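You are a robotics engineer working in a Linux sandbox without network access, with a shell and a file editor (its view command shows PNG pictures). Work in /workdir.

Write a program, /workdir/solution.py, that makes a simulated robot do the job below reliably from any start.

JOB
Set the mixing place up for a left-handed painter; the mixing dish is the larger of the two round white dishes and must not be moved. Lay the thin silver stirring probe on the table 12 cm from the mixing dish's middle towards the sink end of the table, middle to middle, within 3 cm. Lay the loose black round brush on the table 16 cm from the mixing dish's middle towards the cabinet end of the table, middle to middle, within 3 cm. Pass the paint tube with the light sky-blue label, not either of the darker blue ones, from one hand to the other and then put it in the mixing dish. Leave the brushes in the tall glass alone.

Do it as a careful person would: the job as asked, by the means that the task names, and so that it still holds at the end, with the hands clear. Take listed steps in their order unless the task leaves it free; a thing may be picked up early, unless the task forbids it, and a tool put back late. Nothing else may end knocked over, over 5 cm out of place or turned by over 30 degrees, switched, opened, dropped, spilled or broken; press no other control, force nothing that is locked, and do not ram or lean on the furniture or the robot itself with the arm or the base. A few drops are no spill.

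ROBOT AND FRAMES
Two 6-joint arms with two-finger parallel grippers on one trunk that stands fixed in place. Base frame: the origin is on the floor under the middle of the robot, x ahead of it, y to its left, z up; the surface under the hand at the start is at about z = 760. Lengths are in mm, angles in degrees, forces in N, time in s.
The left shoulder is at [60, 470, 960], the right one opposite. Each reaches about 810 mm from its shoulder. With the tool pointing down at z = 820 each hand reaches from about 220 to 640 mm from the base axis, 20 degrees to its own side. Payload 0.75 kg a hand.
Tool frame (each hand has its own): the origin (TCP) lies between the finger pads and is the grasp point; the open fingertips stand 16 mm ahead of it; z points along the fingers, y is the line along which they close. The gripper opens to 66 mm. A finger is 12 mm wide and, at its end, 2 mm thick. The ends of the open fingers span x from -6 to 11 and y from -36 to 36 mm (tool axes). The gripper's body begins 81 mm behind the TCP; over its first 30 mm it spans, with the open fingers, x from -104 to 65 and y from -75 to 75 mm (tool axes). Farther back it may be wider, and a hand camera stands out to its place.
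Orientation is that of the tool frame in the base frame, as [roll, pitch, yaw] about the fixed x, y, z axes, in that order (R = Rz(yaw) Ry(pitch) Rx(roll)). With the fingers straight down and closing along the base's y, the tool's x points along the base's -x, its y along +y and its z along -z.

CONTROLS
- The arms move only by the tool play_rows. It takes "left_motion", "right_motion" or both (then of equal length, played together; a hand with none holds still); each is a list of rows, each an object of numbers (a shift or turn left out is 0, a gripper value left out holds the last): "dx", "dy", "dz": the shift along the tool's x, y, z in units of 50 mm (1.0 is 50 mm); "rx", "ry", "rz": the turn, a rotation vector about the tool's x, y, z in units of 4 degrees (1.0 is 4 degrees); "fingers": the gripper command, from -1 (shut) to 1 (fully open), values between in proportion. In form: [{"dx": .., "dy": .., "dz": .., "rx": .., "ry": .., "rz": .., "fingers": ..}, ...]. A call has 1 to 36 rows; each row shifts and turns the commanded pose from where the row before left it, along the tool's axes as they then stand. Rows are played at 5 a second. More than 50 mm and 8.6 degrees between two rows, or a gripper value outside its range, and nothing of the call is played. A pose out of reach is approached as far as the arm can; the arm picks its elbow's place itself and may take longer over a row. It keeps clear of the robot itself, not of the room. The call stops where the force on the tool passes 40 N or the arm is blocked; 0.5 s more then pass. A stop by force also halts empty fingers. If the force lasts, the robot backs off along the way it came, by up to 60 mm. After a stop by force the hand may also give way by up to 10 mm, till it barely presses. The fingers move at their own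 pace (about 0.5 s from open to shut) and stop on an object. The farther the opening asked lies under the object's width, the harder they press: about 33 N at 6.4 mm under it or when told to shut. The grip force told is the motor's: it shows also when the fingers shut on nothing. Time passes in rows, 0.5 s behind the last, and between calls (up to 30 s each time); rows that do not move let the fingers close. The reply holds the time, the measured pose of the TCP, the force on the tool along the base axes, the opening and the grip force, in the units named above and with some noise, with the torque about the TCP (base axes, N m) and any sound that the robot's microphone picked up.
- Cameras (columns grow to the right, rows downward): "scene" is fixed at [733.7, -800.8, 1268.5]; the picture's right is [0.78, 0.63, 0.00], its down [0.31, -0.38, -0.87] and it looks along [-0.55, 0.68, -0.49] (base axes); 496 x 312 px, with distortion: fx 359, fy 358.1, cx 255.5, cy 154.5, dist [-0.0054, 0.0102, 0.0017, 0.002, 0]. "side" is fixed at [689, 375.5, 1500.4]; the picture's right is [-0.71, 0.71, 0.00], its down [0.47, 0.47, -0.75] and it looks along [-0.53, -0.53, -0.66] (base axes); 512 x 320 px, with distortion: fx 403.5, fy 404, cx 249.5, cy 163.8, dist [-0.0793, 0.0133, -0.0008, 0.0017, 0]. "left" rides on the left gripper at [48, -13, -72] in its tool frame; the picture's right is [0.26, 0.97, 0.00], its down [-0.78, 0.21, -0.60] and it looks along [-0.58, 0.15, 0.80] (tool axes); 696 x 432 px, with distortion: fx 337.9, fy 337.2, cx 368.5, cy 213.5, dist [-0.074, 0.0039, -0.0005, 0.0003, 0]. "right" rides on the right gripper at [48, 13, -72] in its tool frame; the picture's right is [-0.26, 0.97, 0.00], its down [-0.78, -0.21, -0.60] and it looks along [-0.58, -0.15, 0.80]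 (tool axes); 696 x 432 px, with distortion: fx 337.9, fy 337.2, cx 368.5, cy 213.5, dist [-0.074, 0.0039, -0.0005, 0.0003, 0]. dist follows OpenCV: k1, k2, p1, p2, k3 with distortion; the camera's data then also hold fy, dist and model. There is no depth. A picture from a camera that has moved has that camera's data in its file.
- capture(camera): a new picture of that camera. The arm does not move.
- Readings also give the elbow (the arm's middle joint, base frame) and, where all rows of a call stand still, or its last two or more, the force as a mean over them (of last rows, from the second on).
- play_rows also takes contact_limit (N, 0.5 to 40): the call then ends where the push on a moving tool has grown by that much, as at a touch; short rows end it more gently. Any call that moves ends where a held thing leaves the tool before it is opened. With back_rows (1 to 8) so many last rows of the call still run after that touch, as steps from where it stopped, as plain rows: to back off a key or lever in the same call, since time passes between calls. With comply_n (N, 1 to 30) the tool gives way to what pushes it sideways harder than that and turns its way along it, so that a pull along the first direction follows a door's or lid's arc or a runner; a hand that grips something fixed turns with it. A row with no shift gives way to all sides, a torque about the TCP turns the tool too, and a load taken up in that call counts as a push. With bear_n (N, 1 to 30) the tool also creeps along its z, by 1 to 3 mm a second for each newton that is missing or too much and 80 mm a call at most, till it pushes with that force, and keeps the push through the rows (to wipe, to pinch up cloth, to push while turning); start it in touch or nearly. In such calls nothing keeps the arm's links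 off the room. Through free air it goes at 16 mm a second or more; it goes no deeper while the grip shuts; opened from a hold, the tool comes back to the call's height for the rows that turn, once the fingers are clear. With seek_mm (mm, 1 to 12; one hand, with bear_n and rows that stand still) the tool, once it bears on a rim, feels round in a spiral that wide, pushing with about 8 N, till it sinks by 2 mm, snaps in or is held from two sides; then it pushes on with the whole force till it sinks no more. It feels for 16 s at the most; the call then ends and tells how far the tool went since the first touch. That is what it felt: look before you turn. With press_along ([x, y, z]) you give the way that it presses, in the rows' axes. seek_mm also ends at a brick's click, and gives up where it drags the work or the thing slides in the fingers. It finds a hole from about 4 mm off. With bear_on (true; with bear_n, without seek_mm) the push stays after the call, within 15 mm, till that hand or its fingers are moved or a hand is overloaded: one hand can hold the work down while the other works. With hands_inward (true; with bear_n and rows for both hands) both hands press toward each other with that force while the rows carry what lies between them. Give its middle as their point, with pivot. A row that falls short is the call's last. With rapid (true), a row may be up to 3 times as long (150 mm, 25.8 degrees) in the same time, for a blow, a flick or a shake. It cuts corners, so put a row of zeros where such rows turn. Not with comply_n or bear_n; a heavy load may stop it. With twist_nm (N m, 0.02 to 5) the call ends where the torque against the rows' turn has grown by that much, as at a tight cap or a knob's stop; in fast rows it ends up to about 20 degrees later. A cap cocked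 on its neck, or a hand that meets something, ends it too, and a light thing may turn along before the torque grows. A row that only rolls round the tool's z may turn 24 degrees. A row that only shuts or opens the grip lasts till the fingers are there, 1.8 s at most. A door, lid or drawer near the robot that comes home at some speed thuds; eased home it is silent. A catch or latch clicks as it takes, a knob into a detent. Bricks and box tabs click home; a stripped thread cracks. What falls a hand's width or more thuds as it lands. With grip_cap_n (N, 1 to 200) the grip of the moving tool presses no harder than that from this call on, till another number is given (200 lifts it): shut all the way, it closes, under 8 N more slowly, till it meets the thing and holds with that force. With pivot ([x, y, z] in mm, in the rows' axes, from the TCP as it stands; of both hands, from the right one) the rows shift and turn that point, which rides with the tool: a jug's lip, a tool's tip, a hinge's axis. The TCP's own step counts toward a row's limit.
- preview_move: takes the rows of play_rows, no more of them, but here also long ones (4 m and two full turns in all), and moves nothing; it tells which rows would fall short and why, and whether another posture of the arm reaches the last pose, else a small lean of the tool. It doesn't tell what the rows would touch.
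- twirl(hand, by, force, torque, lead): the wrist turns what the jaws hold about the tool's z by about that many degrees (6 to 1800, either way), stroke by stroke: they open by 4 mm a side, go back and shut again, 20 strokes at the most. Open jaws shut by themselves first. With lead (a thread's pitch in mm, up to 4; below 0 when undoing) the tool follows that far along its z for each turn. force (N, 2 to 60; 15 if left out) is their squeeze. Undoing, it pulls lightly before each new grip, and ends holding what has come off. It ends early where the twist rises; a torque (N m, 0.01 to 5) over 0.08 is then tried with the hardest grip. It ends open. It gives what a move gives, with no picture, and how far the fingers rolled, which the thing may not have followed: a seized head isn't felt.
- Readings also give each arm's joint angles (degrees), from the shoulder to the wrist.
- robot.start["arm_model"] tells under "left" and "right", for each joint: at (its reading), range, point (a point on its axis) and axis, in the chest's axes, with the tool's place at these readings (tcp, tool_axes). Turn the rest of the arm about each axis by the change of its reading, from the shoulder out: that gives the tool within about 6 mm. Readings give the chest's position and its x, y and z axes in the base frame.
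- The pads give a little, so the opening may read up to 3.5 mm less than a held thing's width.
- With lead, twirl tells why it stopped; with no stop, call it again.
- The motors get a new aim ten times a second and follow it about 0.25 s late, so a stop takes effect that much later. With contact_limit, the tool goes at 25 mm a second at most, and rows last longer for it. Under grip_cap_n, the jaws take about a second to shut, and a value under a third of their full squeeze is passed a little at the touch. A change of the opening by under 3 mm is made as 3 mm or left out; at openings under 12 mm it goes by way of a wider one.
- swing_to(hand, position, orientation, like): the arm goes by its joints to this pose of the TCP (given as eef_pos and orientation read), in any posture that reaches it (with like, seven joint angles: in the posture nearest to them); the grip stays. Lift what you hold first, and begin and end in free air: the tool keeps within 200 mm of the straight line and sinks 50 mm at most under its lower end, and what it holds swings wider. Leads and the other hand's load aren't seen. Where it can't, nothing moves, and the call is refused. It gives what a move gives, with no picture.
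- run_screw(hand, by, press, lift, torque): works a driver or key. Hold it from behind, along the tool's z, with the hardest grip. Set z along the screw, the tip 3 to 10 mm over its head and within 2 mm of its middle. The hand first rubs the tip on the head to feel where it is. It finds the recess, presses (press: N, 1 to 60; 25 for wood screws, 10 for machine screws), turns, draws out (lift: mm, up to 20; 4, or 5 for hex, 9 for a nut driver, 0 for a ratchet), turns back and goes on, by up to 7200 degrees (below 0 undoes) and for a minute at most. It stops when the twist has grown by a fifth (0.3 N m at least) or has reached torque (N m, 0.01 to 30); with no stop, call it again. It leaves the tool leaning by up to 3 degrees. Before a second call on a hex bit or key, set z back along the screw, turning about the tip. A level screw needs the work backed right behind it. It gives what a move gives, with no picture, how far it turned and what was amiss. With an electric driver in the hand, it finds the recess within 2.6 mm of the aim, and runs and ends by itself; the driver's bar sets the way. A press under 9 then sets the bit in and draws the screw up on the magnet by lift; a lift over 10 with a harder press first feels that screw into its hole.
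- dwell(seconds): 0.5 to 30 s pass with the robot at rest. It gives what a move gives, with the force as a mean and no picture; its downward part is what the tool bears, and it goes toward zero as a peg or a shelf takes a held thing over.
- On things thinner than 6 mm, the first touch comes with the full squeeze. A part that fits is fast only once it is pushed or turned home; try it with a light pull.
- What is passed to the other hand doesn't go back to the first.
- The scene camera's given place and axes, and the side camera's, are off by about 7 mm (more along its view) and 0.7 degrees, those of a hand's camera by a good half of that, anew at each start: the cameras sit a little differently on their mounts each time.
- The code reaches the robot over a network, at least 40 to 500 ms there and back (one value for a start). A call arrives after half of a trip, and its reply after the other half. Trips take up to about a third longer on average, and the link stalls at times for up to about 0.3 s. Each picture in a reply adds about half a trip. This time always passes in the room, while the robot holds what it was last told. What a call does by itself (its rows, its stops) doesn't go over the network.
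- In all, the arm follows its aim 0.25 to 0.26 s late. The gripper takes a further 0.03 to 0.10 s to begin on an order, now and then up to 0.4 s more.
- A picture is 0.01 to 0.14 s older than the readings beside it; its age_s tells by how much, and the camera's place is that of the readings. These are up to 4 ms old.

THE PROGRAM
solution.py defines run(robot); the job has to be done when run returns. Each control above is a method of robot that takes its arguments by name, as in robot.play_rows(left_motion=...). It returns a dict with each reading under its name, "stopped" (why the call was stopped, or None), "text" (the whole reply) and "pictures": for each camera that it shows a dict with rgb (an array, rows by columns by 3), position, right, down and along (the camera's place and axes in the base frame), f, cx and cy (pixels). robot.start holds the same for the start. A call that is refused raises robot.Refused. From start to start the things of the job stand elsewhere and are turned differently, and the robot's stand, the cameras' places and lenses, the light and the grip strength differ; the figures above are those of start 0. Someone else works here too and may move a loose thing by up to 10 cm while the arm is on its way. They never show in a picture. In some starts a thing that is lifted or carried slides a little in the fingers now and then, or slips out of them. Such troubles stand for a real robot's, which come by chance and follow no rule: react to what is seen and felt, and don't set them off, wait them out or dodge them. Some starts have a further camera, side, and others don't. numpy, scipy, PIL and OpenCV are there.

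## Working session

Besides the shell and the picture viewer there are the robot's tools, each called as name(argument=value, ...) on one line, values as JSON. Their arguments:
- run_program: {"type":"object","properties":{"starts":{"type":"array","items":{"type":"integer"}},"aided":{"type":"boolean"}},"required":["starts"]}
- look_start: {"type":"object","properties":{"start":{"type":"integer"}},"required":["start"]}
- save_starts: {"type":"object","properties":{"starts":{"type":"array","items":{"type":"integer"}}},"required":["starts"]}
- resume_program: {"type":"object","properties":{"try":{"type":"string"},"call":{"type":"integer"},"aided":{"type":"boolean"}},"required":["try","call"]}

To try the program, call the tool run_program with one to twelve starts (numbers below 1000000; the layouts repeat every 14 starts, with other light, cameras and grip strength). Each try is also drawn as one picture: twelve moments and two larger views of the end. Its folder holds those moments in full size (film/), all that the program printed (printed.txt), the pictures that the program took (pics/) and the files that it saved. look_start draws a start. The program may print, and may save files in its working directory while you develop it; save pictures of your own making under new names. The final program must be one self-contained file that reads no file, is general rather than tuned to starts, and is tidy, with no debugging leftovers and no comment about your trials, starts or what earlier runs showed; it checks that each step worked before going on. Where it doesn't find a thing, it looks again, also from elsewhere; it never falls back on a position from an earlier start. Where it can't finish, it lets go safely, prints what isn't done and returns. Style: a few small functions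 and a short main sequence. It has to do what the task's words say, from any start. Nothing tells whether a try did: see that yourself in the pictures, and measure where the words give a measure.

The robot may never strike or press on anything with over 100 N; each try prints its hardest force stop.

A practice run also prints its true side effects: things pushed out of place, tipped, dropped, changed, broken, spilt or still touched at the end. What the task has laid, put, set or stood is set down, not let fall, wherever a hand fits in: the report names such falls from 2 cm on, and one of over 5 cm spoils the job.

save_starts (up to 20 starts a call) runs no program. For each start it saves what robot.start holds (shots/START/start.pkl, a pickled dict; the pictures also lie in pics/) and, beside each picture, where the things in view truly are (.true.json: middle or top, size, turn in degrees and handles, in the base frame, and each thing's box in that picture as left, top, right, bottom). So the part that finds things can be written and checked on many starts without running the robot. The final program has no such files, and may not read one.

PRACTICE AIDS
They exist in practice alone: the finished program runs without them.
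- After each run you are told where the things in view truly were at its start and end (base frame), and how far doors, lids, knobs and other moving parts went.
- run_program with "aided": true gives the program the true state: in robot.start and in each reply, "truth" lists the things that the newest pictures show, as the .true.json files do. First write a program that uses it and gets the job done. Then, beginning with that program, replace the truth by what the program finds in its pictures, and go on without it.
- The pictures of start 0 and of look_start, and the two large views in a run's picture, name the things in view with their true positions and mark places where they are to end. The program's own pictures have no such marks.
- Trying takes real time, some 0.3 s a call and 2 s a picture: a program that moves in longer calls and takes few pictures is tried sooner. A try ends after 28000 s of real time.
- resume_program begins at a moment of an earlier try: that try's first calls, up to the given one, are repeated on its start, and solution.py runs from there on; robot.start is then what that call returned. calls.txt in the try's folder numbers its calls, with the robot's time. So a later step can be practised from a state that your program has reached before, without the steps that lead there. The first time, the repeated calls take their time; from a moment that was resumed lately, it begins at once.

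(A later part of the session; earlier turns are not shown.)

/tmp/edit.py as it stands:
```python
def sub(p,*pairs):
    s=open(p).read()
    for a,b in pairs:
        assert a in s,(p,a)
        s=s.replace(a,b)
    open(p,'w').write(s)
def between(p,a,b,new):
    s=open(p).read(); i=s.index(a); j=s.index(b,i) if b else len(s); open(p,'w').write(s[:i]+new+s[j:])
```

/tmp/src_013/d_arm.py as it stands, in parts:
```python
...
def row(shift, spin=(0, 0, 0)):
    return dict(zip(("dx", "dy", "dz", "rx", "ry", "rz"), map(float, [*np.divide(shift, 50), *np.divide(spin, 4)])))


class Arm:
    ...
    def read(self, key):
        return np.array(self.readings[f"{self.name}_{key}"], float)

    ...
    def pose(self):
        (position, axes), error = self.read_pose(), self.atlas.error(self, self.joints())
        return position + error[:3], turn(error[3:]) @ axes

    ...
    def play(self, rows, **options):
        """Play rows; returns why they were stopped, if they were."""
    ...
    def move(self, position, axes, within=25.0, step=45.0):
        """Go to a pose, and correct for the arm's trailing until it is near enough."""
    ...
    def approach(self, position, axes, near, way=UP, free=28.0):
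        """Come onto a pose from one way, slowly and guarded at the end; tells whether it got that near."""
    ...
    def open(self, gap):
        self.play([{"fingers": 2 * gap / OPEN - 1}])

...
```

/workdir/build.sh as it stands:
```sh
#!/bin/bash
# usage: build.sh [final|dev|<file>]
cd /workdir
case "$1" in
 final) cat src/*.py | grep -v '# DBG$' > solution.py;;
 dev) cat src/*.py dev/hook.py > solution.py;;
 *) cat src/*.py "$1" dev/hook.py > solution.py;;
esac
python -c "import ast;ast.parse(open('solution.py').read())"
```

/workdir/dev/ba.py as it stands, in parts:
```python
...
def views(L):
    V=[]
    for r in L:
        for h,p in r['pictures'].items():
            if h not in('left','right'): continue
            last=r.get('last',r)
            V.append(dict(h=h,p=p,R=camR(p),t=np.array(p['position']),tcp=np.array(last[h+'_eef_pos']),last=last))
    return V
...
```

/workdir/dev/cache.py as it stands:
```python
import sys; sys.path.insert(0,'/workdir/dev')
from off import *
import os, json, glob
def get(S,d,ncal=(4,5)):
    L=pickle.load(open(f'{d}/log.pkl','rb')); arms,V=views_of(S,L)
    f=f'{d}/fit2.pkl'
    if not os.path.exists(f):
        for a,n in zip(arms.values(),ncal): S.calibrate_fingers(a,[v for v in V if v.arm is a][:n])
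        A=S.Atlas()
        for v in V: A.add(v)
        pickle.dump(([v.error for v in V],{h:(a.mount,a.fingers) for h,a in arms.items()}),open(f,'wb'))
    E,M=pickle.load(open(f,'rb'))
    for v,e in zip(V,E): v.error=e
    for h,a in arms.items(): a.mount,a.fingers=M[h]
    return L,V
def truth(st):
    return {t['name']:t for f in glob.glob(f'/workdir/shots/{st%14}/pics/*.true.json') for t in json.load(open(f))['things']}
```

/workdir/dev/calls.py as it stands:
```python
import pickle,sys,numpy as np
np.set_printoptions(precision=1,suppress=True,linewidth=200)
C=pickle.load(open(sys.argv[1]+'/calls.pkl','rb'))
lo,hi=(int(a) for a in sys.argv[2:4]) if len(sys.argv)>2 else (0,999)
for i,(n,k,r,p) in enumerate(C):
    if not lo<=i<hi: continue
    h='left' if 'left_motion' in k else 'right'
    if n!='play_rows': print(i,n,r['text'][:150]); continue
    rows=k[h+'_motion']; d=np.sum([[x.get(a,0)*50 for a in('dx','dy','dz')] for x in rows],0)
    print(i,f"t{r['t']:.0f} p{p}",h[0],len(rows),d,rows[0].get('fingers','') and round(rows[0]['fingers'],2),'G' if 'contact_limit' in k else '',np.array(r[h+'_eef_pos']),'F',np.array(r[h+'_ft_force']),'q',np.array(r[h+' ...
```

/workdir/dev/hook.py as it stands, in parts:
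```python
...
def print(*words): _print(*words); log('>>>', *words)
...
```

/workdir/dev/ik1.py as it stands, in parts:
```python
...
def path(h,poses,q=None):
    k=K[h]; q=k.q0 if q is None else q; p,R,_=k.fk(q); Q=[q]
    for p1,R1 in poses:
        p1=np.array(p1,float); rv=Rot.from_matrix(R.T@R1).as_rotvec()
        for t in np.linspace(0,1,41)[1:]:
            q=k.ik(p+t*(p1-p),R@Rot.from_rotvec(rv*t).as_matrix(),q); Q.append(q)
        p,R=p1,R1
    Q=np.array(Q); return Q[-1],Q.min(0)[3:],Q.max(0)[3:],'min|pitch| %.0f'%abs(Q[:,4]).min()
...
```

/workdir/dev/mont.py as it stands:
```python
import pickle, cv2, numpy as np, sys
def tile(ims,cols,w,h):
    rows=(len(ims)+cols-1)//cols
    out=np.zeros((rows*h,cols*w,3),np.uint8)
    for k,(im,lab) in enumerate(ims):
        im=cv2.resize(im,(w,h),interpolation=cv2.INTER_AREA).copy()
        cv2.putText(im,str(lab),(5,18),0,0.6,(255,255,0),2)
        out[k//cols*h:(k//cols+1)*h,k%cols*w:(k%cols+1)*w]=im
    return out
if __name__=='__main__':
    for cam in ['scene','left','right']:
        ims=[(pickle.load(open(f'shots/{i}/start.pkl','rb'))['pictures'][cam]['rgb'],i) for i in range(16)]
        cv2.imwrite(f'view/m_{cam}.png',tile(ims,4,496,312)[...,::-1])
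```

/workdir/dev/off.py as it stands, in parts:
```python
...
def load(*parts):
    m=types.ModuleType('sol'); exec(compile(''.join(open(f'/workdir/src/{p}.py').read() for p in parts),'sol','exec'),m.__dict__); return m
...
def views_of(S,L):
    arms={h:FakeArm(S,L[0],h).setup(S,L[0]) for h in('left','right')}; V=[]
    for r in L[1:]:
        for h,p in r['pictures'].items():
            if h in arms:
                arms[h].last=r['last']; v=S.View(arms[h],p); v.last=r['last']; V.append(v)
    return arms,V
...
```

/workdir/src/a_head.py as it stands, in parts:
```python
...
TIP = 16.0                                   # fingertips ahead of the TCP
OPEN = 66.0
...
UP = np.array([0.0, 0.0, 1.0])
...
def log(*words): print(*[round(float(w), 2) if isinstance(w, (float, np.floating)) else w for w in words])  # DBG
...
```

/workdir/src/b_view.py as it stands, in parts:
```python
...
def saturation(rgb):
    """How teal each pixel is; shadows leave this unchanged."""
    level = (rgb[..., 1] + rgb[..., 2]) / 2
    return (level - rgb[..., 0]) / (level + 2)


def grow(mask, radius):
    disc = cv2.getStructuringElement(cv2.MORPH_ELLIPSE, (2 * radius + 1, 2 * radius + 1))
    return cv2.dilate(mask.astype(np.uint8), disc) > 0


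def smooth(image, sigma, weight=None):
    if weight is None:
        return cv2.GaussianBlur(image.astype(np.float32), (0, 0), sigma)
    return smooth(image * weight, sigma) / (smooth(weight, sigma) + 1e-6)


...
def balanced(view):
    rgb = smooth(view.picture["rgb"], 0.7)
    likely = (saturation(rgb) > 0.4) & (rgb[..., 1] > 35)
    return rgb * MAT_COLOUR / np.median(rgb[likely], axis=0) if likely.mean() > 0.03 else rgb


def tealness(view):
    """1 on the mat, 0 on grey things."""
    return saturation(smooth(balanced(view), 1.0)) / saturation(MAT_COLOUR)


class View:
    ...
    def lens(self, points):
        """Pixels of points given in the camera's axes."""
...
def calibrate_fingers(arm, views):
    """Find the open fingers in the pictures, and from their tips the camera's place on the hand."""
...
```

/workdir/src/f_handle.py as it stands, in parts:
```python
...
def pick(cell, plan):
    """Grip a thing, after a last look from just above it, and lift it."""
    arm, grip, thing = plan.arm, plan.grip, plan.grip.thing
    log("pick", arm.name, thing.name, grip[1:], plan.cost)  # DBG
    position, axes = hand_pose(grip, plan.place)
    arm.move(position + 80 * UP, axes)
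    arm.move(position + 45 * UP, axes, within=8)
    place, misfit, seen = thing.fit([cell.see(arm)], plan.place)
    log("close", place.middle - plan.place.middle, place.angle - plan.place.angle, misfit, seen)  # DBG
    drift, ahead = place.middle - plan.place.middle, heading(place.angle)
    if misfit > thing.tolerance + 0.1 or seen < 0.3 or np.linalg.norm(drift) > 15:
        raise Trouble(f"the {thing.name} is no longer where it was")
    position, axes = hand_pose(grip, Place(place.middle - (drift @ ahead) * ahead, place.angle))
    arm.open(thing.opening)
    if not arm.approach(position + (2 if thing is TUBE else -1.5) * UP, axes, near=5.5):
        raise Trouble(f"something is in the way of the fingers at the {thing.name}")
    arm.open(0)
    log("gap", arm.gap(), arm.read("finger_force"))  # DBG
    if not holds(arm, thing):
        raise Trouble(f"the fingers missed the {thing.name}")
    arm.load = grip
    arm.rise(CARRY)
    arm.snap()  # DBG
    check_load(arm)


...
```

View /workdir/view/sheet.png

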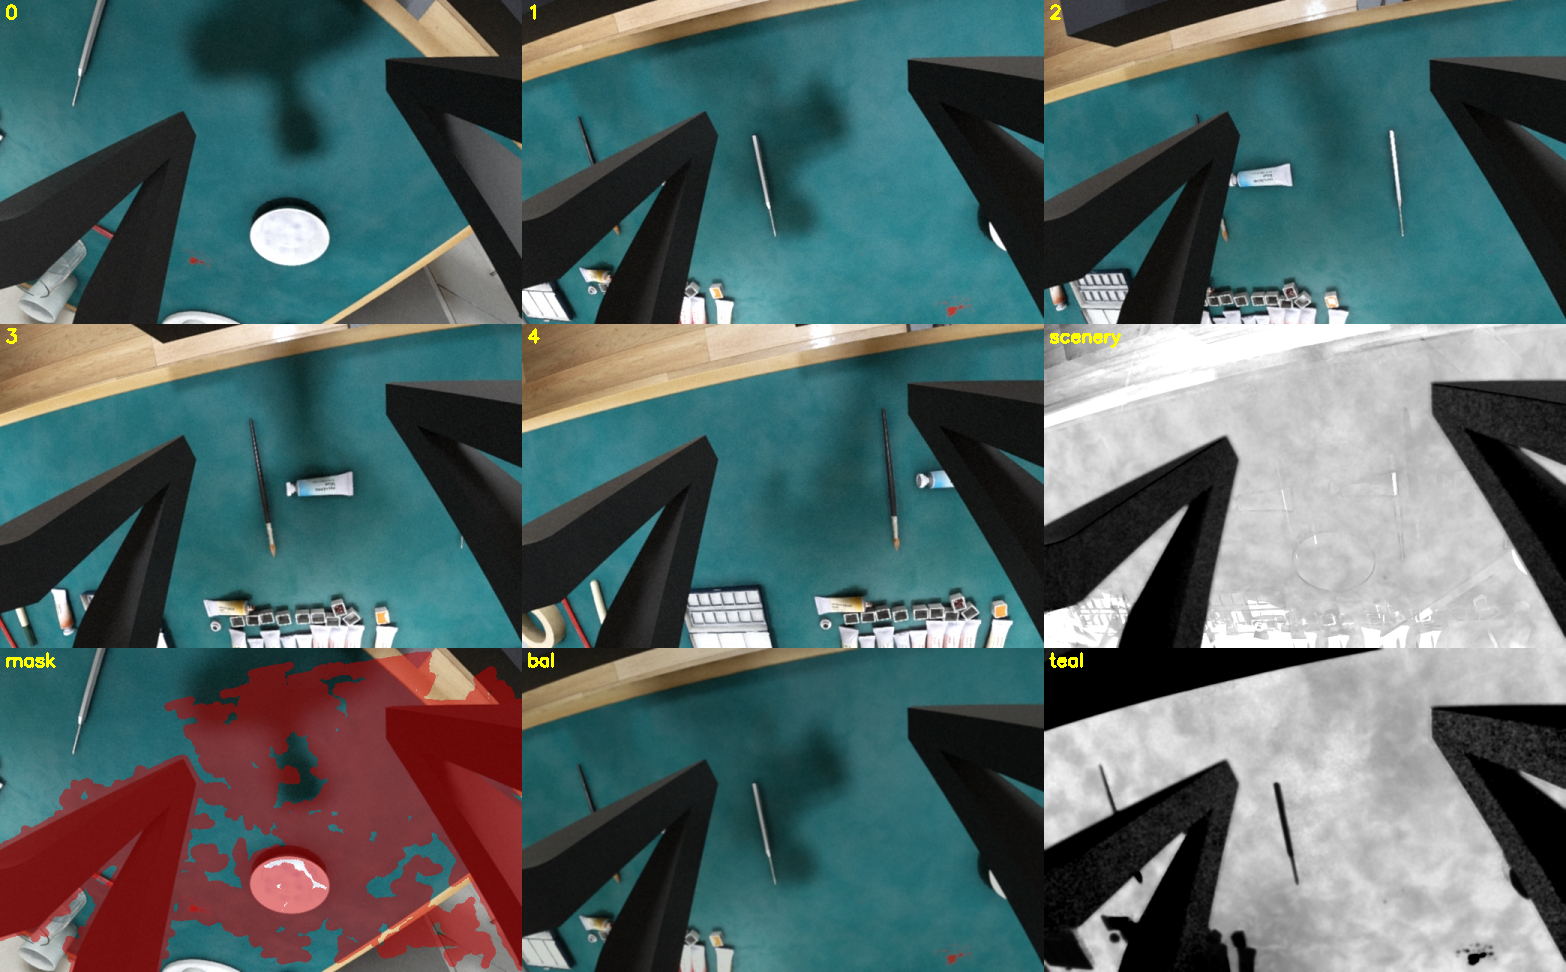

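```bash
cd /workdir; cp src/b_view.py /tmp/b_old.py; cat > /tmp/e2.py <<'E'
import sys; sys.path.insert(0,'/tmp')
from edit import *
between('src/b_view.py',"def calibrate_fingers(arm, views):","# ---------------------------------------------------------------- true poses",'''def calibrate_fingers(arm, views):
    """Find the open fingers in the pictures, and from their tips the camera's place on the hand."""
    scenery = np.percentile([np.maximum(tealness(v), (balanced(v)[..., 1] - 50) / 80) for v in views], 70, axis=0)
    _, bright = cv2.threshold(np.uint8(255 * np.clip(scenery, 0, 1)), 0, 1, cv2.THRESH_OTSU)
    _, labels, stats, middles = cv2.connectedComponentsWithStats(np.uint8(grow(~grow(bright, 1), 1)))
    largest = sorted(1 + np.argsort(stats[1:, cv2.CC_STAT_AREA])[-2:], key=lambda label: middles[label, 0])
    corners = np.array([[8.7, -OPEN / 2, TIP - 1], [8.7, OPEN / 2, TIP - 1]])
    project = lambda shift: views[0].lens((corners - shift - arm.camera_place) @ arm.camera_axes)
    tips = []
    for side, label, (u, v) in zip((-1, 1), largest, project(np.zeros(3))):
        rows, columns = np.nonzero(labels == label)
        pointing = -side * columns * (0.6 if side == arm.side else 1.0) - rows
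        pointing[np.hypot(columns - u, rows - v) > 120] = -np.inf
        best = pointing >= pointing.max() - 1.5
        tips.append([columns[best].mean(), rows[best].mean()])
    fit = least_squares(lambda shift: np.r_[(project(shift) - tips).ravel(), shift / 8], np.full(3, 0.5), diff_step=0.05)
    arm.mount, arm.fingers = fit.x, grow(np.isin(labels, largest), 4)
    return np.abs(fit.fun).max() < 6 and np.abs(fit.x).max() < 25


''')
E
python /tmp/e2.py; cat > dev/t11.py <<'E'
from cache import *
import cv2
from mont import tile
S=load('a_head','b_view','c_find','d_arm')
O=load('a_head'); exec(open('/tmp/b_old.py').read(),O.__dict__)
ims=[]; rows=[]
for d in sys.argv[1:]:
    f=f'{d}/first.pkl'
    if not os.path.exists(f):
        if not os.path.exists(f'{d}/log.pkl'): continue
        pickle.dump(pickle.load(open(f'{d}/log.pkl','rb'))[:10],open(f,'wb'))
    L=pickle.load(open(f,'rb')); arms,V=views_of(S,L)
    for a,n in zip(arms.values(),(4,5)):
        own=[v for v in V if v.arm is a][:n]
        O.calibrate_fingers(a,own); m0,f0=a.mount,a.fingers
        ok=S.calibrate_fingers(a,own); diff=np.abs(a.mount-m0).max(); rows.append(np.r_[a.mount,a.side])
        if not ok or diff>0.8 or (a.fingers!=f0).mean()>0.02:
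            print(d,a.name,ok,a.mount,m0,round((a.fingers!=f0).mean(),3))
            im=own[0].picture['rgb'].copy(); im[a.fingers]=im[a.fingers]//2+[100,0,0]; ims.append((im,d[5:]+a.name[0]))
rows=np.array(rows); print(len(rows),rows.mean(0),rows.std(0))
if ims: cv2.imwrite('view/sheet.png',tile(ims[:12],4,400,248)[...,::-1])
E
python dev/t11.py runs/006_* runs/01[0134]_*
```

```text
runs/014_start102 right True [-11.7  -6.5  12.1] [ -6.4   9.3 -20.1] 0.384
82 [-0.7 -0.1  1.4  0. ] [3.5 2.8 3.9 1. ]
```

```bash
cd /workdir; sed -n 33,62p runs/014_start100/log.txt | cut -c1-150; echo;  sed -n 21,42p runs/014_start105/log.txt | cut -c1-150; python dev/calls.py runs/014_start100 14 24
```

```text
carry right [310. -80.] -15 0 23.81
gap right 5.0
dish left [321.    6.6] 0.09 1.0
   approach right [-1.7 -0.3  1.9] [-1.7 -2.4  8.2]
   eased [-1.8 -0.3  1.9] [-1.1 -1.   5.8]
   lift [ 2.5  3.2 10.8]
locate stirring probe [306.4 -79.7] -15.11 0.1 1.0
== rod stirring probe [ -14.6 -206.2]
pick left stirring probe (-58, 0, 0, 0) 5.33
close [-0.1  0.6] -0.25 0.09 1.0
stopped left stopped in row 4 (left hand): the force on the tool changed by as much as was asked; the commanded pose now lies on the row's line, as fa
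   approach left [-2.7  3.7 10.6] [-3.6 13.  -2.4]
stopped left stopped in row 3 (left hand): the force on the tool changed by as much as was asked; the commanded pose now lies on the row's line, as fa
   approach left [-1.5  0.7 11.9] [-2.9 10.7 -0.7]
   approach left [ 1.1 -3.4 10.1] [ 1.9 -7.2  5.4]
stopped left stopped in row 3 (left hand): the force on the tool changed by as much as was asked; the commanded pose now lies on the row's line, as fa
   approach left [ 0.8 -2.1  8.2] [-8.6 25.7  0.1]
>>> stirring probe: something is in the way of the fingers at the stirring probe
   lift [ 1.  -4.1  9.5]
locate stirring probe [306.2 -79.7] -15.06 0.1 1.0
== rod stirring probe [ -14.7 -206.2]
pick left stirring probe (-58, 0, 0, 0) 5.33
close [0.1 0.5] -0.28 0.09 1.0
   approach left [ 0.  -1.3  5.4] [  6.3 -19.3  14.8]
   eased [-0.1 -1.2  5.4] [ 3.  -8.7  7.9]
gap 5.6 32.8
   lift [ 0.3 -1.   6.8]
gap left 5.6
carry left [321.  126.6] 0 0 0.0
gap left 5.6

   lift [1.4 2.1 9.4]
locate stirring probe [333.3  -0. ] 60.38 0.07 1.0
== rod stirring probe [-128.6  -38.3]
pick left stirring probe (-10, 180, 0, 0) 0.51
close [ 0.  -2.2] 0.54 0.29 0.74
stopped left stopped in row 6 (left hand): the force on the tool changed by as much as was asked; the commanded pose now lies on the row's line, as fa
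   approach left [-0.4  1.5  2.6] [ 3.1 -7.3 -2.1]
gap 0.0 22.1
>>> stirring probe: the fingers missed the stirring probe
   lift [ 1.6 -5.3 18.7]
locate stirring probe [338.3  -4. ] 57.94 1.0 1.0
  find (array([370.2,  90.6]), 60) [(0.07, 1.0), (0.2, 1.0), (0.26, 1.0), (0.07, 1.0), (0.37, 1.0), (0.57, 1.0)]
== rod stirring probe [-91.7  52.3]
pick left stirring probe (-10, 180, 0, 0) 0.0
close [-0.6 -2.1] 0.81 0.33 0.75
   approach left [-0.9  0.3  2.4] [-0.3  1.  11.1]
   eased [-0.9  0.3  2.4] [ 1.8 -1.9  6.4]
gap 5.7 28.1
   lift [ 1.7 -2.6  8.1]
gap left 5.7
carry left [461.9  38.3] 0 0 8.58
gap left 5.7
14 t44 p11 r 3 [-76.3 -16.3  57.4]   [ 497.2 -144.3  852.3] F [-16.  -12.7   1.6] q [46.2 57.9 77. ] 66.0 
15 t45 p11 r 1 [-4.4 -5.5 33.6]   [ 503.7 -145.9  822.7] F [3.1 2.3 5.3] q [48.2 60.  71.5] 66.0 
16 t46 p12 r 1 [0 0 0] -0.09  [ 503.9 -146.8  821. ] F [-2.9 -2.7  4.3] q [48.2 60.3 71.2] 30.0 
17 t47 p12 r 2 [ 2.8 -3.9 21.1]   [ 501.4 -149.9  801.4] F [3.5 3.4 4.8] q [49.5 61.8 69.1] 30.0 
18 t49 p12 r 6 [ 0.  -1.2 29.5]  G [ 501.1 -150.6  777.8] F [ 2.5  1.9 15.2] q [51.3 63.  65.7] 29.4 
19 t51 p12 r 2 [0.3 0.2 5.9]  G [ 501.1 -150.7  778. ] F [14.7 10.   2.7] q [51.3 63.  65.8] 29.7 STOP
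20 t52 p12 r 2 [0.3 0.2 6.1]  G [ 501.1 -150.6  778. ] F [-2.3 -3.6  5.5] q [51.3 63.1 65.7] 29.4 
21 t53 p12 r 2 [0.3 0.1 6.1]  G [ 500.6 -150.7  778.5] F [-14.7 -10.4  -0.4] q [51.3 62.8 66.3] 30.0 STOP
22 t54 p12 r 1 [0 0 0] 0.27  [ 501.  -150.4  778.4] F [6.9 4.2 1.2] q [51.3 62.8 66.1] 41.9 
23 t55 p12 r 2 [ -9.4   6.6 -34.2]   [ 506.  -147.6  795.7] F [ 7.6  5.2 -7. ] q [49.9 62.2 66.7] 41.9 
```

```bash
cd /workdir; cat > /tmp/e3.py <<'E'
import sys; sys.path.insert(0,'/tmp')
from edit import *
between('src/d_arm.py',"    def approach(self","    def open(self",'''    def approach(self, position, axes, near, way=UP, free=28.0):
        """Come onto a pose from one way, slowly and guarded at the end; tells whether it got about that near."""
        self.move(position + free * way, axes, within=4, step=15)
        left, enough = np.inf, near + 4
        for _ in range(4):
            self.play(self.rows(position, axes, step=5), contact_limit=25)
            before, left = left, (self.pose()[0] - position) @ way
            log("   approach", self.name, self.pose()[0] - position, self.read("ft_force"))  # DBG
            touching = self.read("ft_force") @ way > 10 and (left < enough or before - left < 1.5)
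            if left < near or touching:
                break
        if not self.readings["stopped"]:
            self.play([row(way @ self.pose()[1] * np.clip(left + 2, 0, 7))])
            log("   eased", self.pose()[0] - position, self.read("ft_force"))  # DBG
        return left < enough

''')
E
python /tmp/e3.py; ./build.sh dev; grep -h -A1 "approach" runs/014_*/log.txt | grep approach | awk '{print}' | python -c "
import sys,re,numpy as np
R=np.array([[float(x) for x in re.findall(r'-?\d+\.?\d*',l)] for l in sys.stdin])
print(len(R)); print(np.histogram(R[:,2],np.arange(-8,16,2)))
m=(R[:,5]>10); print(np.sort(R[m,2]))"; grep -h "^close" runs/01[134]_*/log.txt | awk '{print $(NF-1),$NF}' | sort -n | tail -12; grep -h "^locate" runs/01[134]_*/log.txt | grep -v start102| awk '{print $2,$(NF-1)}' | sort -k2 -n | tail -30 | tr '\n' ';'
```

```text
116
(array([ 0,  1,  3, 27, 30, 33,  9,  3,  2,  7,  1]), array([-8, -6, -4, -2,  0,  2,  4,  6,  8, 10, 12, 14]))
[-0.4  1.1  1.3  1.9  2.3  2.4  2.5  2.6  2.6  2.7  2.8  2.8  2.9  2.9
  3.1  3.1  3.1  3.2  3.2  3.2  3.3  3.3  3.3  3.4  3.6  3.9  4.7  5.3
  5.4  5.6]
0.31 0.61
0.31 0.77
0.32 0.74
0.33 0.75
0.34 0.76
0.34 0.86
0.35 0.74
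0.36 0.76
0.37 0.71
0.39 0.74
0.44 0.76
0.5 0.0
round 0.19;round 0.19;round 0.19;round 0.19;sky-blue 0.19;stirring 0.19;stirring 0.19;stirring 0.19;round 0.2;round 0.2;round 0.21;round 0.21;sky-blue 0.22;round 0.23;round 0.24;sky-blue 0.24;sky-blue 0.24;sky-blue 0.25;stirring 0.28;sky-blue 0.8;stirring 1.0;stirring 1.0;stirring 1.0;stirring 1.0;stirring 1.0;stirring 1.0;stirring 1.0;stirring 1.0;stirring 1.0;stirring 1.0;
```

```bash
cd /workdir; sed -i 's/if misfit > thing.tolerance + 0.1 or seen < 0.3/if misfit > 0.65 or seen < 0.3/' src/f_handle.py; ./build.sh dev; ls shots | wc -l; ls shots/0 shots/0/pics
```

```text
20
shots/0:
pics
start.pkl

shots/0/pics:
000_left.json
000_left.png
000_left.true.json
000_right.json
000_right.png
000_right.true.json
000_scene.json
000_scene.png
000_scene.true.json
000_side.json
000_side.png
000_side.true.json
```

save_starts(starts=[200,201,202,203,204,205,206,207,208,209,210,211,212,213,214,215,216,217,218,219])

```text
shots/200: start.pkl, pics/000_scene.true.json, pics/000_right.true.json, pics/000_left.true.json, pics/000_side.true.json
shots/201: start.pkl, pics/000_scene.true.json, pics/000_right.true.json, pics/000_left.true.json, pics/000_side.true.json
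shots/202: start.pkl, pics/000_scene.true.json, pics/000_right.true.json, pics/000_left.true.json, pics/000_side.true.json
shots/203: start.pkl, pics/000_scene.true.json, pics/000_right.true.json, pics/000_left.true.json, pics/000_side.true.json
shots/204: start.pkl, pics/000_scene.true.json, pics/000_right.true.json, pics/000_left.true.json, pics/000_side.true.json
shots/205: start.pkl, pics/000_scene.true.json, pics/000_right.true.json, pics/000_left.true.json, pics/000_side.true.json
shots/206: start.pkl, pics/000_scene.true.json, pics/000_right.true.json, pics/000_left.true.json, pics/000_side.true.json
shots/207: start.pkl, pics/000_scene.true.json, pics/000_right.true.json, pics/000_left.true.json, pics/000_side.true.json
shots/208: start.pkl, pics/000_scene.true.json, pics/000_right.true.json, pics/000_left.true.json, pics/000_side.true.json
shots/209: start.pkl, pics/000_scene.true.json, pics/000_right.true.json, pics/000_left.true.json, pics/000_side.true.json
shots/210: start.pkl, pics/000_scene.true.json, pics/000_right.true.json, pics/000_left.true.json, pics/000_side.true.json
shots/211: start.pkl, pics/000_scene.true.json, pics/000_right.true.json, pics/000_left.true.json, pics/000_side.true.json
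shots/212: start.pkl, pics/000_scene.true.json, pics/000_right.true.json, pics/000_left.true.json, pics/000_side.true.json
shots/213: start.pkl, pics/000_scene.true.json, pics/000_right.true.json, pics/000_left.true.json, pics/000_side.true.json
shots/214: start.pkl, pics/000_scene.true.json, pics/000_right.true.json, pics/000_left.true.json, pics/000_side.true.json
shots/215: start.pkl, pics/000_scene.true.json, pics/000_right.true.json, pics/000_left.true.json, pics/000_side.true.json
shots/216: start.pkl, pics/000_scene.true.json, pics/000_right.true.json, pics/000_left.true.json, pics/000_side.true.json
shots/217: start.pkl, pics/000_scene.true.json, pics/000_right.true.json, pics/000_left.true.json, pics/000_side.true.json
shots/218: start.pkl, pics/000_scene.true.json, pics/000_right.true.json, pics/000_left.true.json, pics/000_side.true.json
shots/219: start.pkl, pics/000_scene.true.json, pics/000_right.true.json, pics/000_left.true.json, pics/000_side.true.json
```

save_starts(starts=[220,221,222,223,224,225,226,227,228,229,230,231,232,233,234,235,236,237,238,239])

```text
shots/220: start.pkl, pics/000_scene.true.json, pics/000_right.true.json, pics/000_left.true.json, pics/000_side.true.json
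shots/221: start.pkl, pics/000_scene.true.json, pics/000_right.true.json, pics/000_left.true.json, pics/000_side.true.json
shots/222: start.pkl, pics/000_scene.true.json, pics/000_right.true.json, pics/000_left.true.json, pics/000_side.true.json
shots/223: start.pkl, pics/000_scene.true.json, pics/000_right.true.json, pics/000_left.true.json, pics/000_side.true.json
shots/224: start.pkl, pics/000_scene.true.json, pics/000_right.true.json, pics/000_left.true.json, pics/000_side.true.json
shots/225: start.pkl, pics/000_scene.true.json, pics/000_right.true.json, pics/000_left.true.json, pics/000_side.true.json
shots/226: start.pkl, pics/000_scene.true.json, pics/000_right.true.json, pics/000_left.true.json, pics/000_side.true.json
shots/227: start.pkl, pics/000_scene.true.json, pics/000_right.true.json, pics/000_left.true.json, pics/000_side.true.json
shots/228: start.pkl, pics/000_scene.true.json, pics/000_right.true.json, pics/000_left.true.json, pics/000_side.true.json
shots/229: start.pkl, pics/000_scene.true.json, pics/000_right.true.json, pics/000_left.true.json, pics/000_side.true.json
shots/230: start.pkl, pics/000_scene.true.json, pics/000_right.true.json, pics/000_left.true.json, pics/000_side.true.json
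shots/231: start.pkl, pics/000_scene.true.json, pics/000_right.true.json, pics/000_left.true.json, pics/000_side.true.json
shots/232: start.pkl, pics/000_scene.true.json, pics/000_right.true.json, pics/000_left.true.json, pics/000_side.true.json
shots/233: start.pkl, pics/000_scene.true.json, pics/000_right.true.json, pics/000_left.true.json, pics/000_side.true.json
shots/234: start.pkl, pics/000_scene.true.json, pics/000_right.true.json, pics/000_left.true.json, pics/000_side.true.json
shots/235: start.pkl, pics/000_scene.true.json, pics/000_right.true.json, pics/000_left.true.json, pics/000_side.true.json
shots/236: start.pkl, pics/000_scene.true.json, pics/000_right.true.json, pics/000_left.true.json, pics/000_side.true.json
shots/237: start.pkl, pics/000_scene.true.json, pics/000_right.true.json, pics/000_left.true.json, pics/000_side.true.json
shots/238: start.pkl, pics/000_scene.true.json, pics/000_right.true.json, pics/000_left.true.json, pics/000_side.true.json
shots/239: start.pkl, pics/000_scene.true.json, pics/000_right.true.json, pics/000_left.true.json, pics/000_side.true.json
```

save_starts(starts=[240,241,242,243,244,245,246,247,248,249,250,251,252,253,254,255,256,257,258,259])

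```text
shots/240: start.pkl, pics/000_scene.true.json, pics/000_right.true.json, pics/000_left.true.json, pics/000_side.true.json
shots/241: start.pkl, pics/000_scene.true.json, pics/000_right.true.json, pics/000_left.true.json, pics/000_side.true.json
shots/242: start.pkl, pics/000_scene.true.json, pics/000_right.true.json, pics/000_left.true.json, pics/000_side.true.json
shots/243: start.pkl, pics/000_scene.true.json, pics/000_right.true.json, pics/000_left.true.json, pics/000_side.true.json
shots/244: start.pkl, pics/000_scene.true.json, pics/000_right.true.json, pics/000_left.true.json, pics/000_side.true.json
shots/245: start.pkl, pics/000_scene.true.json, pics/000_right.true.json, pics/000_left.true.json, pics/000_side.true.json
shots/246: start.pkl, pics/000_scene.true.json, pics/000_right.true.json, pics/000_left.true.json, pics/000_side.true.json
shots/247: start.pkl, pics/000_scene.true.json, pics/000_right.true.json, pics/000_left.true.json, pics/000_side.true.json
shots/248: start.pkl, pics/000_scene.true.json, pics/000_right.true.json, pics/000_left.true.json, pics/000_side.true.json
shots/249: start.pkl, pics/000_scene.true.json, pics/000_right.true.json, pics/000_left.true.json, pics/000_side.true.json
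shots/250: start.pkl, pics/000_scene.true.json, pics/000_right.true.json, pics/000_left.true.json, pics/000_side.true.json
shots/251: start.pkl, pics/000_scene.true.json, pics/000_right.true.json, pics/000_left.true.json, pics/000_side.true.json
shots/252: start.pkl, pics/000_scene.true.json, pics/000_right.true.json, pics/000_left.true.json, pics/000_side.true.json
shots/253: start.pkl, pics/000_scene.true.json, pics/000_right.true.json, pics/000_left.true.json, pics/000_side.true.json
shots/254: start.pkl, pics/000_scene.true.json, pics/000_right.true.json, pics/000_left.true.json, pics/000_side.true.json
shots/255: start.pkl, pics/000_scene.true.json, pics/000_right.true.json, pics/000_left.true.json, pics/000_side.true.json
shots/256: start.pkl, pics/000_scene.true.json, pics/000_right.true.json, pics/000_left.true.json, pics/000_side.true.json
shots/257: start.pkl, pics/000_scene.true.json, pics/000_right.true.json, pics/000_left.true.json, pics/000_side.true.json
shots/258: start.pkl, pics/000_scene.true.json, pics/000_right.true.json, pics/000_left.true.json, pics/000_side.true.json
shots/259: start.pkl, pics/000_scene.true.json, pics/000_right.true.json, pics/000_left.true.json, pics/000_side.true.json
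```

save_starts(starts=[260,261,262,263,264,265,266,267,268,269,270,271,272,273,274,275,276,277,278,279])

```text
shots/260: start.pkl, pics/000_scene.true.json, pics/000_right.true.json, pics/000_left.true.json, pics/000_side.true.json
shots/261: start.pkl, pics/000_scene.true.json, pics/000_right.true.json, pics/000_left.true.json, pics/000_side.true.json
shots/262: start.pkl, pics/000_scene.true.json, pics/000_right.true.json, pics/000_left.true.json, pics/000_side.true.json
shots/263: start.pkl, pics/000_scene.true.json, pics/000_right.true.json, pics/000_left.true.json, pics/000_side.true.json
shots/264: start.pkl, pics/000_scene.true.json, pics/000_right.true.json, pics/000_left.true.json, pics/000_side.true.json
shots/265: start.pkl, pics/000_scene.true.json, pics/000_right.true.json, pics/000_left.true.json, pics/000_side.true.json
shots/266: start.pkl, pics/000_scene.true.json, pics/000_right.true.json, pics/000_left.true.json, pics/000_side.true.json
shots/267: start.pkl, pics/000_scene.true.json, pics/000_right.true.json, pics/000_left.true.json, pics/000_side.true.json
shots/268: start.pkl, pics/000_scene.true.json, pics/000_right.true.json, pics/000_left.true.json, pics/000_side.true.json
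shots/269: start.pkl, pics/000_scene.true.json, pics/000_right.true.json, pics/000_left.true.json, pics/000_side.true.json
shots/270: start.pkl, pics/000_scene.true.json, pics/000_right.true.json, pics/000_left.true.json, pics/000_side.true.json
shots/271: start.pkl, pics/000_scene.true.json, pics/000_right.true.json, pics/000_left.true.json, pics/000_side.true.json
shots/272: start.pkl, pics/000_scene.true.json, pics/000_right.true.json, pics/000_left.true.json, pics/000_side.true.json
shots/273: start.pkl, pics/000_scene.true.json, pics/000_right.true.json, pics/000_left.true.json, pics/000_side.true.json
shots/274: start.pkl, pics/000_scene.true.json, pics/000_right.true.json, pics/000_left.true.json, pics/000_side.true.json
shots/275: start.pkl, pics/000_scene.true.json, pics/000_right.true.json, pics/000_left.true.json, pics/000_side.true.json
shots/276: start.pkl, pics/000_scene.true.json, pics/000_right.true.json, pics/000_left.true.json, pics/000_side.true.json
shots/277: start.pkl, pics/000_scene.true.json, pics/000_right.true.json, pics/000_left.true.json, pics/000_side.true.json
shots/278: start.pkl, pics/000_scene.true.json, pics/000_right.true.json, pics/000_left.true.json, pics/000_side.true.json
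shots/279: start.pkl, pics/000_scene.true.json, pics/000_right.true.json, pics/000_left.true.json, pics/000_side.true.json
```

```bash
cd /workdir; cat > dev/t12.py <<'E'
from cache import *
import cv2
from mont import tile
S=load('a_head','b_view','c_find','d_arm')
rows=[]
for st in sorted(int(x) for x in os.listdir('shots')):
    s=pickle.load(open(f'shots/{st}/start.pkl','rb'))
    for h in('left','right'):
        rgb=s['pictures'][h]['rgb']; f=S.smooth(rgb,0.7)
        likely=(S.saturation(f)>0.4)&(f[...,1]>35); med=np.median(f[likely],0)
        g=rgb[...,1].astype(np.float32); noise=np.median(np.abs(g-S.smooth(g,1.5))[likely])
        lap=np.abs(cv2.Laplacian(S.smooth(g,0.7),cv2.CV_32F)); 
        rows.append([st,h=='right',likely.mean(),*med,(rgb.min(2)>250).mean(),noise/med[1],np.percentile(lap,99.7)/med[1],S.saturation(med),med[2]/med[1]])
R=np.array(rows); np.set_printoptions(precision=3)
pick=[]
for k,n in enumerate('share r g b clip noise sharp sat b/g'.split()):
    v=R[:,k+2]; o=np.argsort(v); nm=lambda i:f"{int(R[i,0])}{'lr'[int(R[i,1])]}"
    print(n,np.percentile(v,[0,5,50,95,100]),[nm(i) for i in o[:3]],[nm(i) for i in o[-3:]])
    if n in('g','noise','sharp','sat','b/g','clip'): pick+=[(o[0],n+'-'),(o[-1],n+'+')]
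ims=[(pickle.load(open(f'shots/{int(R[i,0])}/start.pkl','rb'))['pictures'][('left','right')[int(R[i,1])]]['rgb'],f'{int(R[i,0])} {n}') for i,n in pick]
cv2.imwrite('view/sheet.png',tile(ims,4,400,248)[...,::-1])
E
python dev/t12.py
```

```text
share [0.304 0.373 0.491 0.558 0.585] ['3l', '244l', '227l'] ['261r', '10r', '266r']
r [16.84  31.067 39.502 49.482 52.532] ['217r', '209r', '215r'] ['268r', '12r', '244r']
g [ 49.05   80.121  99.028 120.166 134.044] ['217r', '209r', '215r'] ['7l', '246l', '244r']
b [ 50.989  83.204 105.652 126.471 149.492] ['217r', '209r', '215r'] ['246l', '253r', '244r']
clip [0.    0.    0.    0.02  0.054] ['1r', '2l', '2r'] ['18l', '278l', '246l']
noise [0.004 0.005 0.009 0.016 0.032] ['7l', '233l', '265l'] ['203l', '203r', '217r']
sharp [0.176 0.257 0.437 0.72  0.813] ['219l', '277l', '228l'] ['278r', '217r', '279r']
sat [0.535 0.557 0.604 0.633 0.668] ['235r', '11r', '212r'] ['8l', '217l', '9r']
b/g [0.971 1.017 1.056 1.094 1.138] ['275l', '243r', '238l'] ['200r', '244r', '9r']
```

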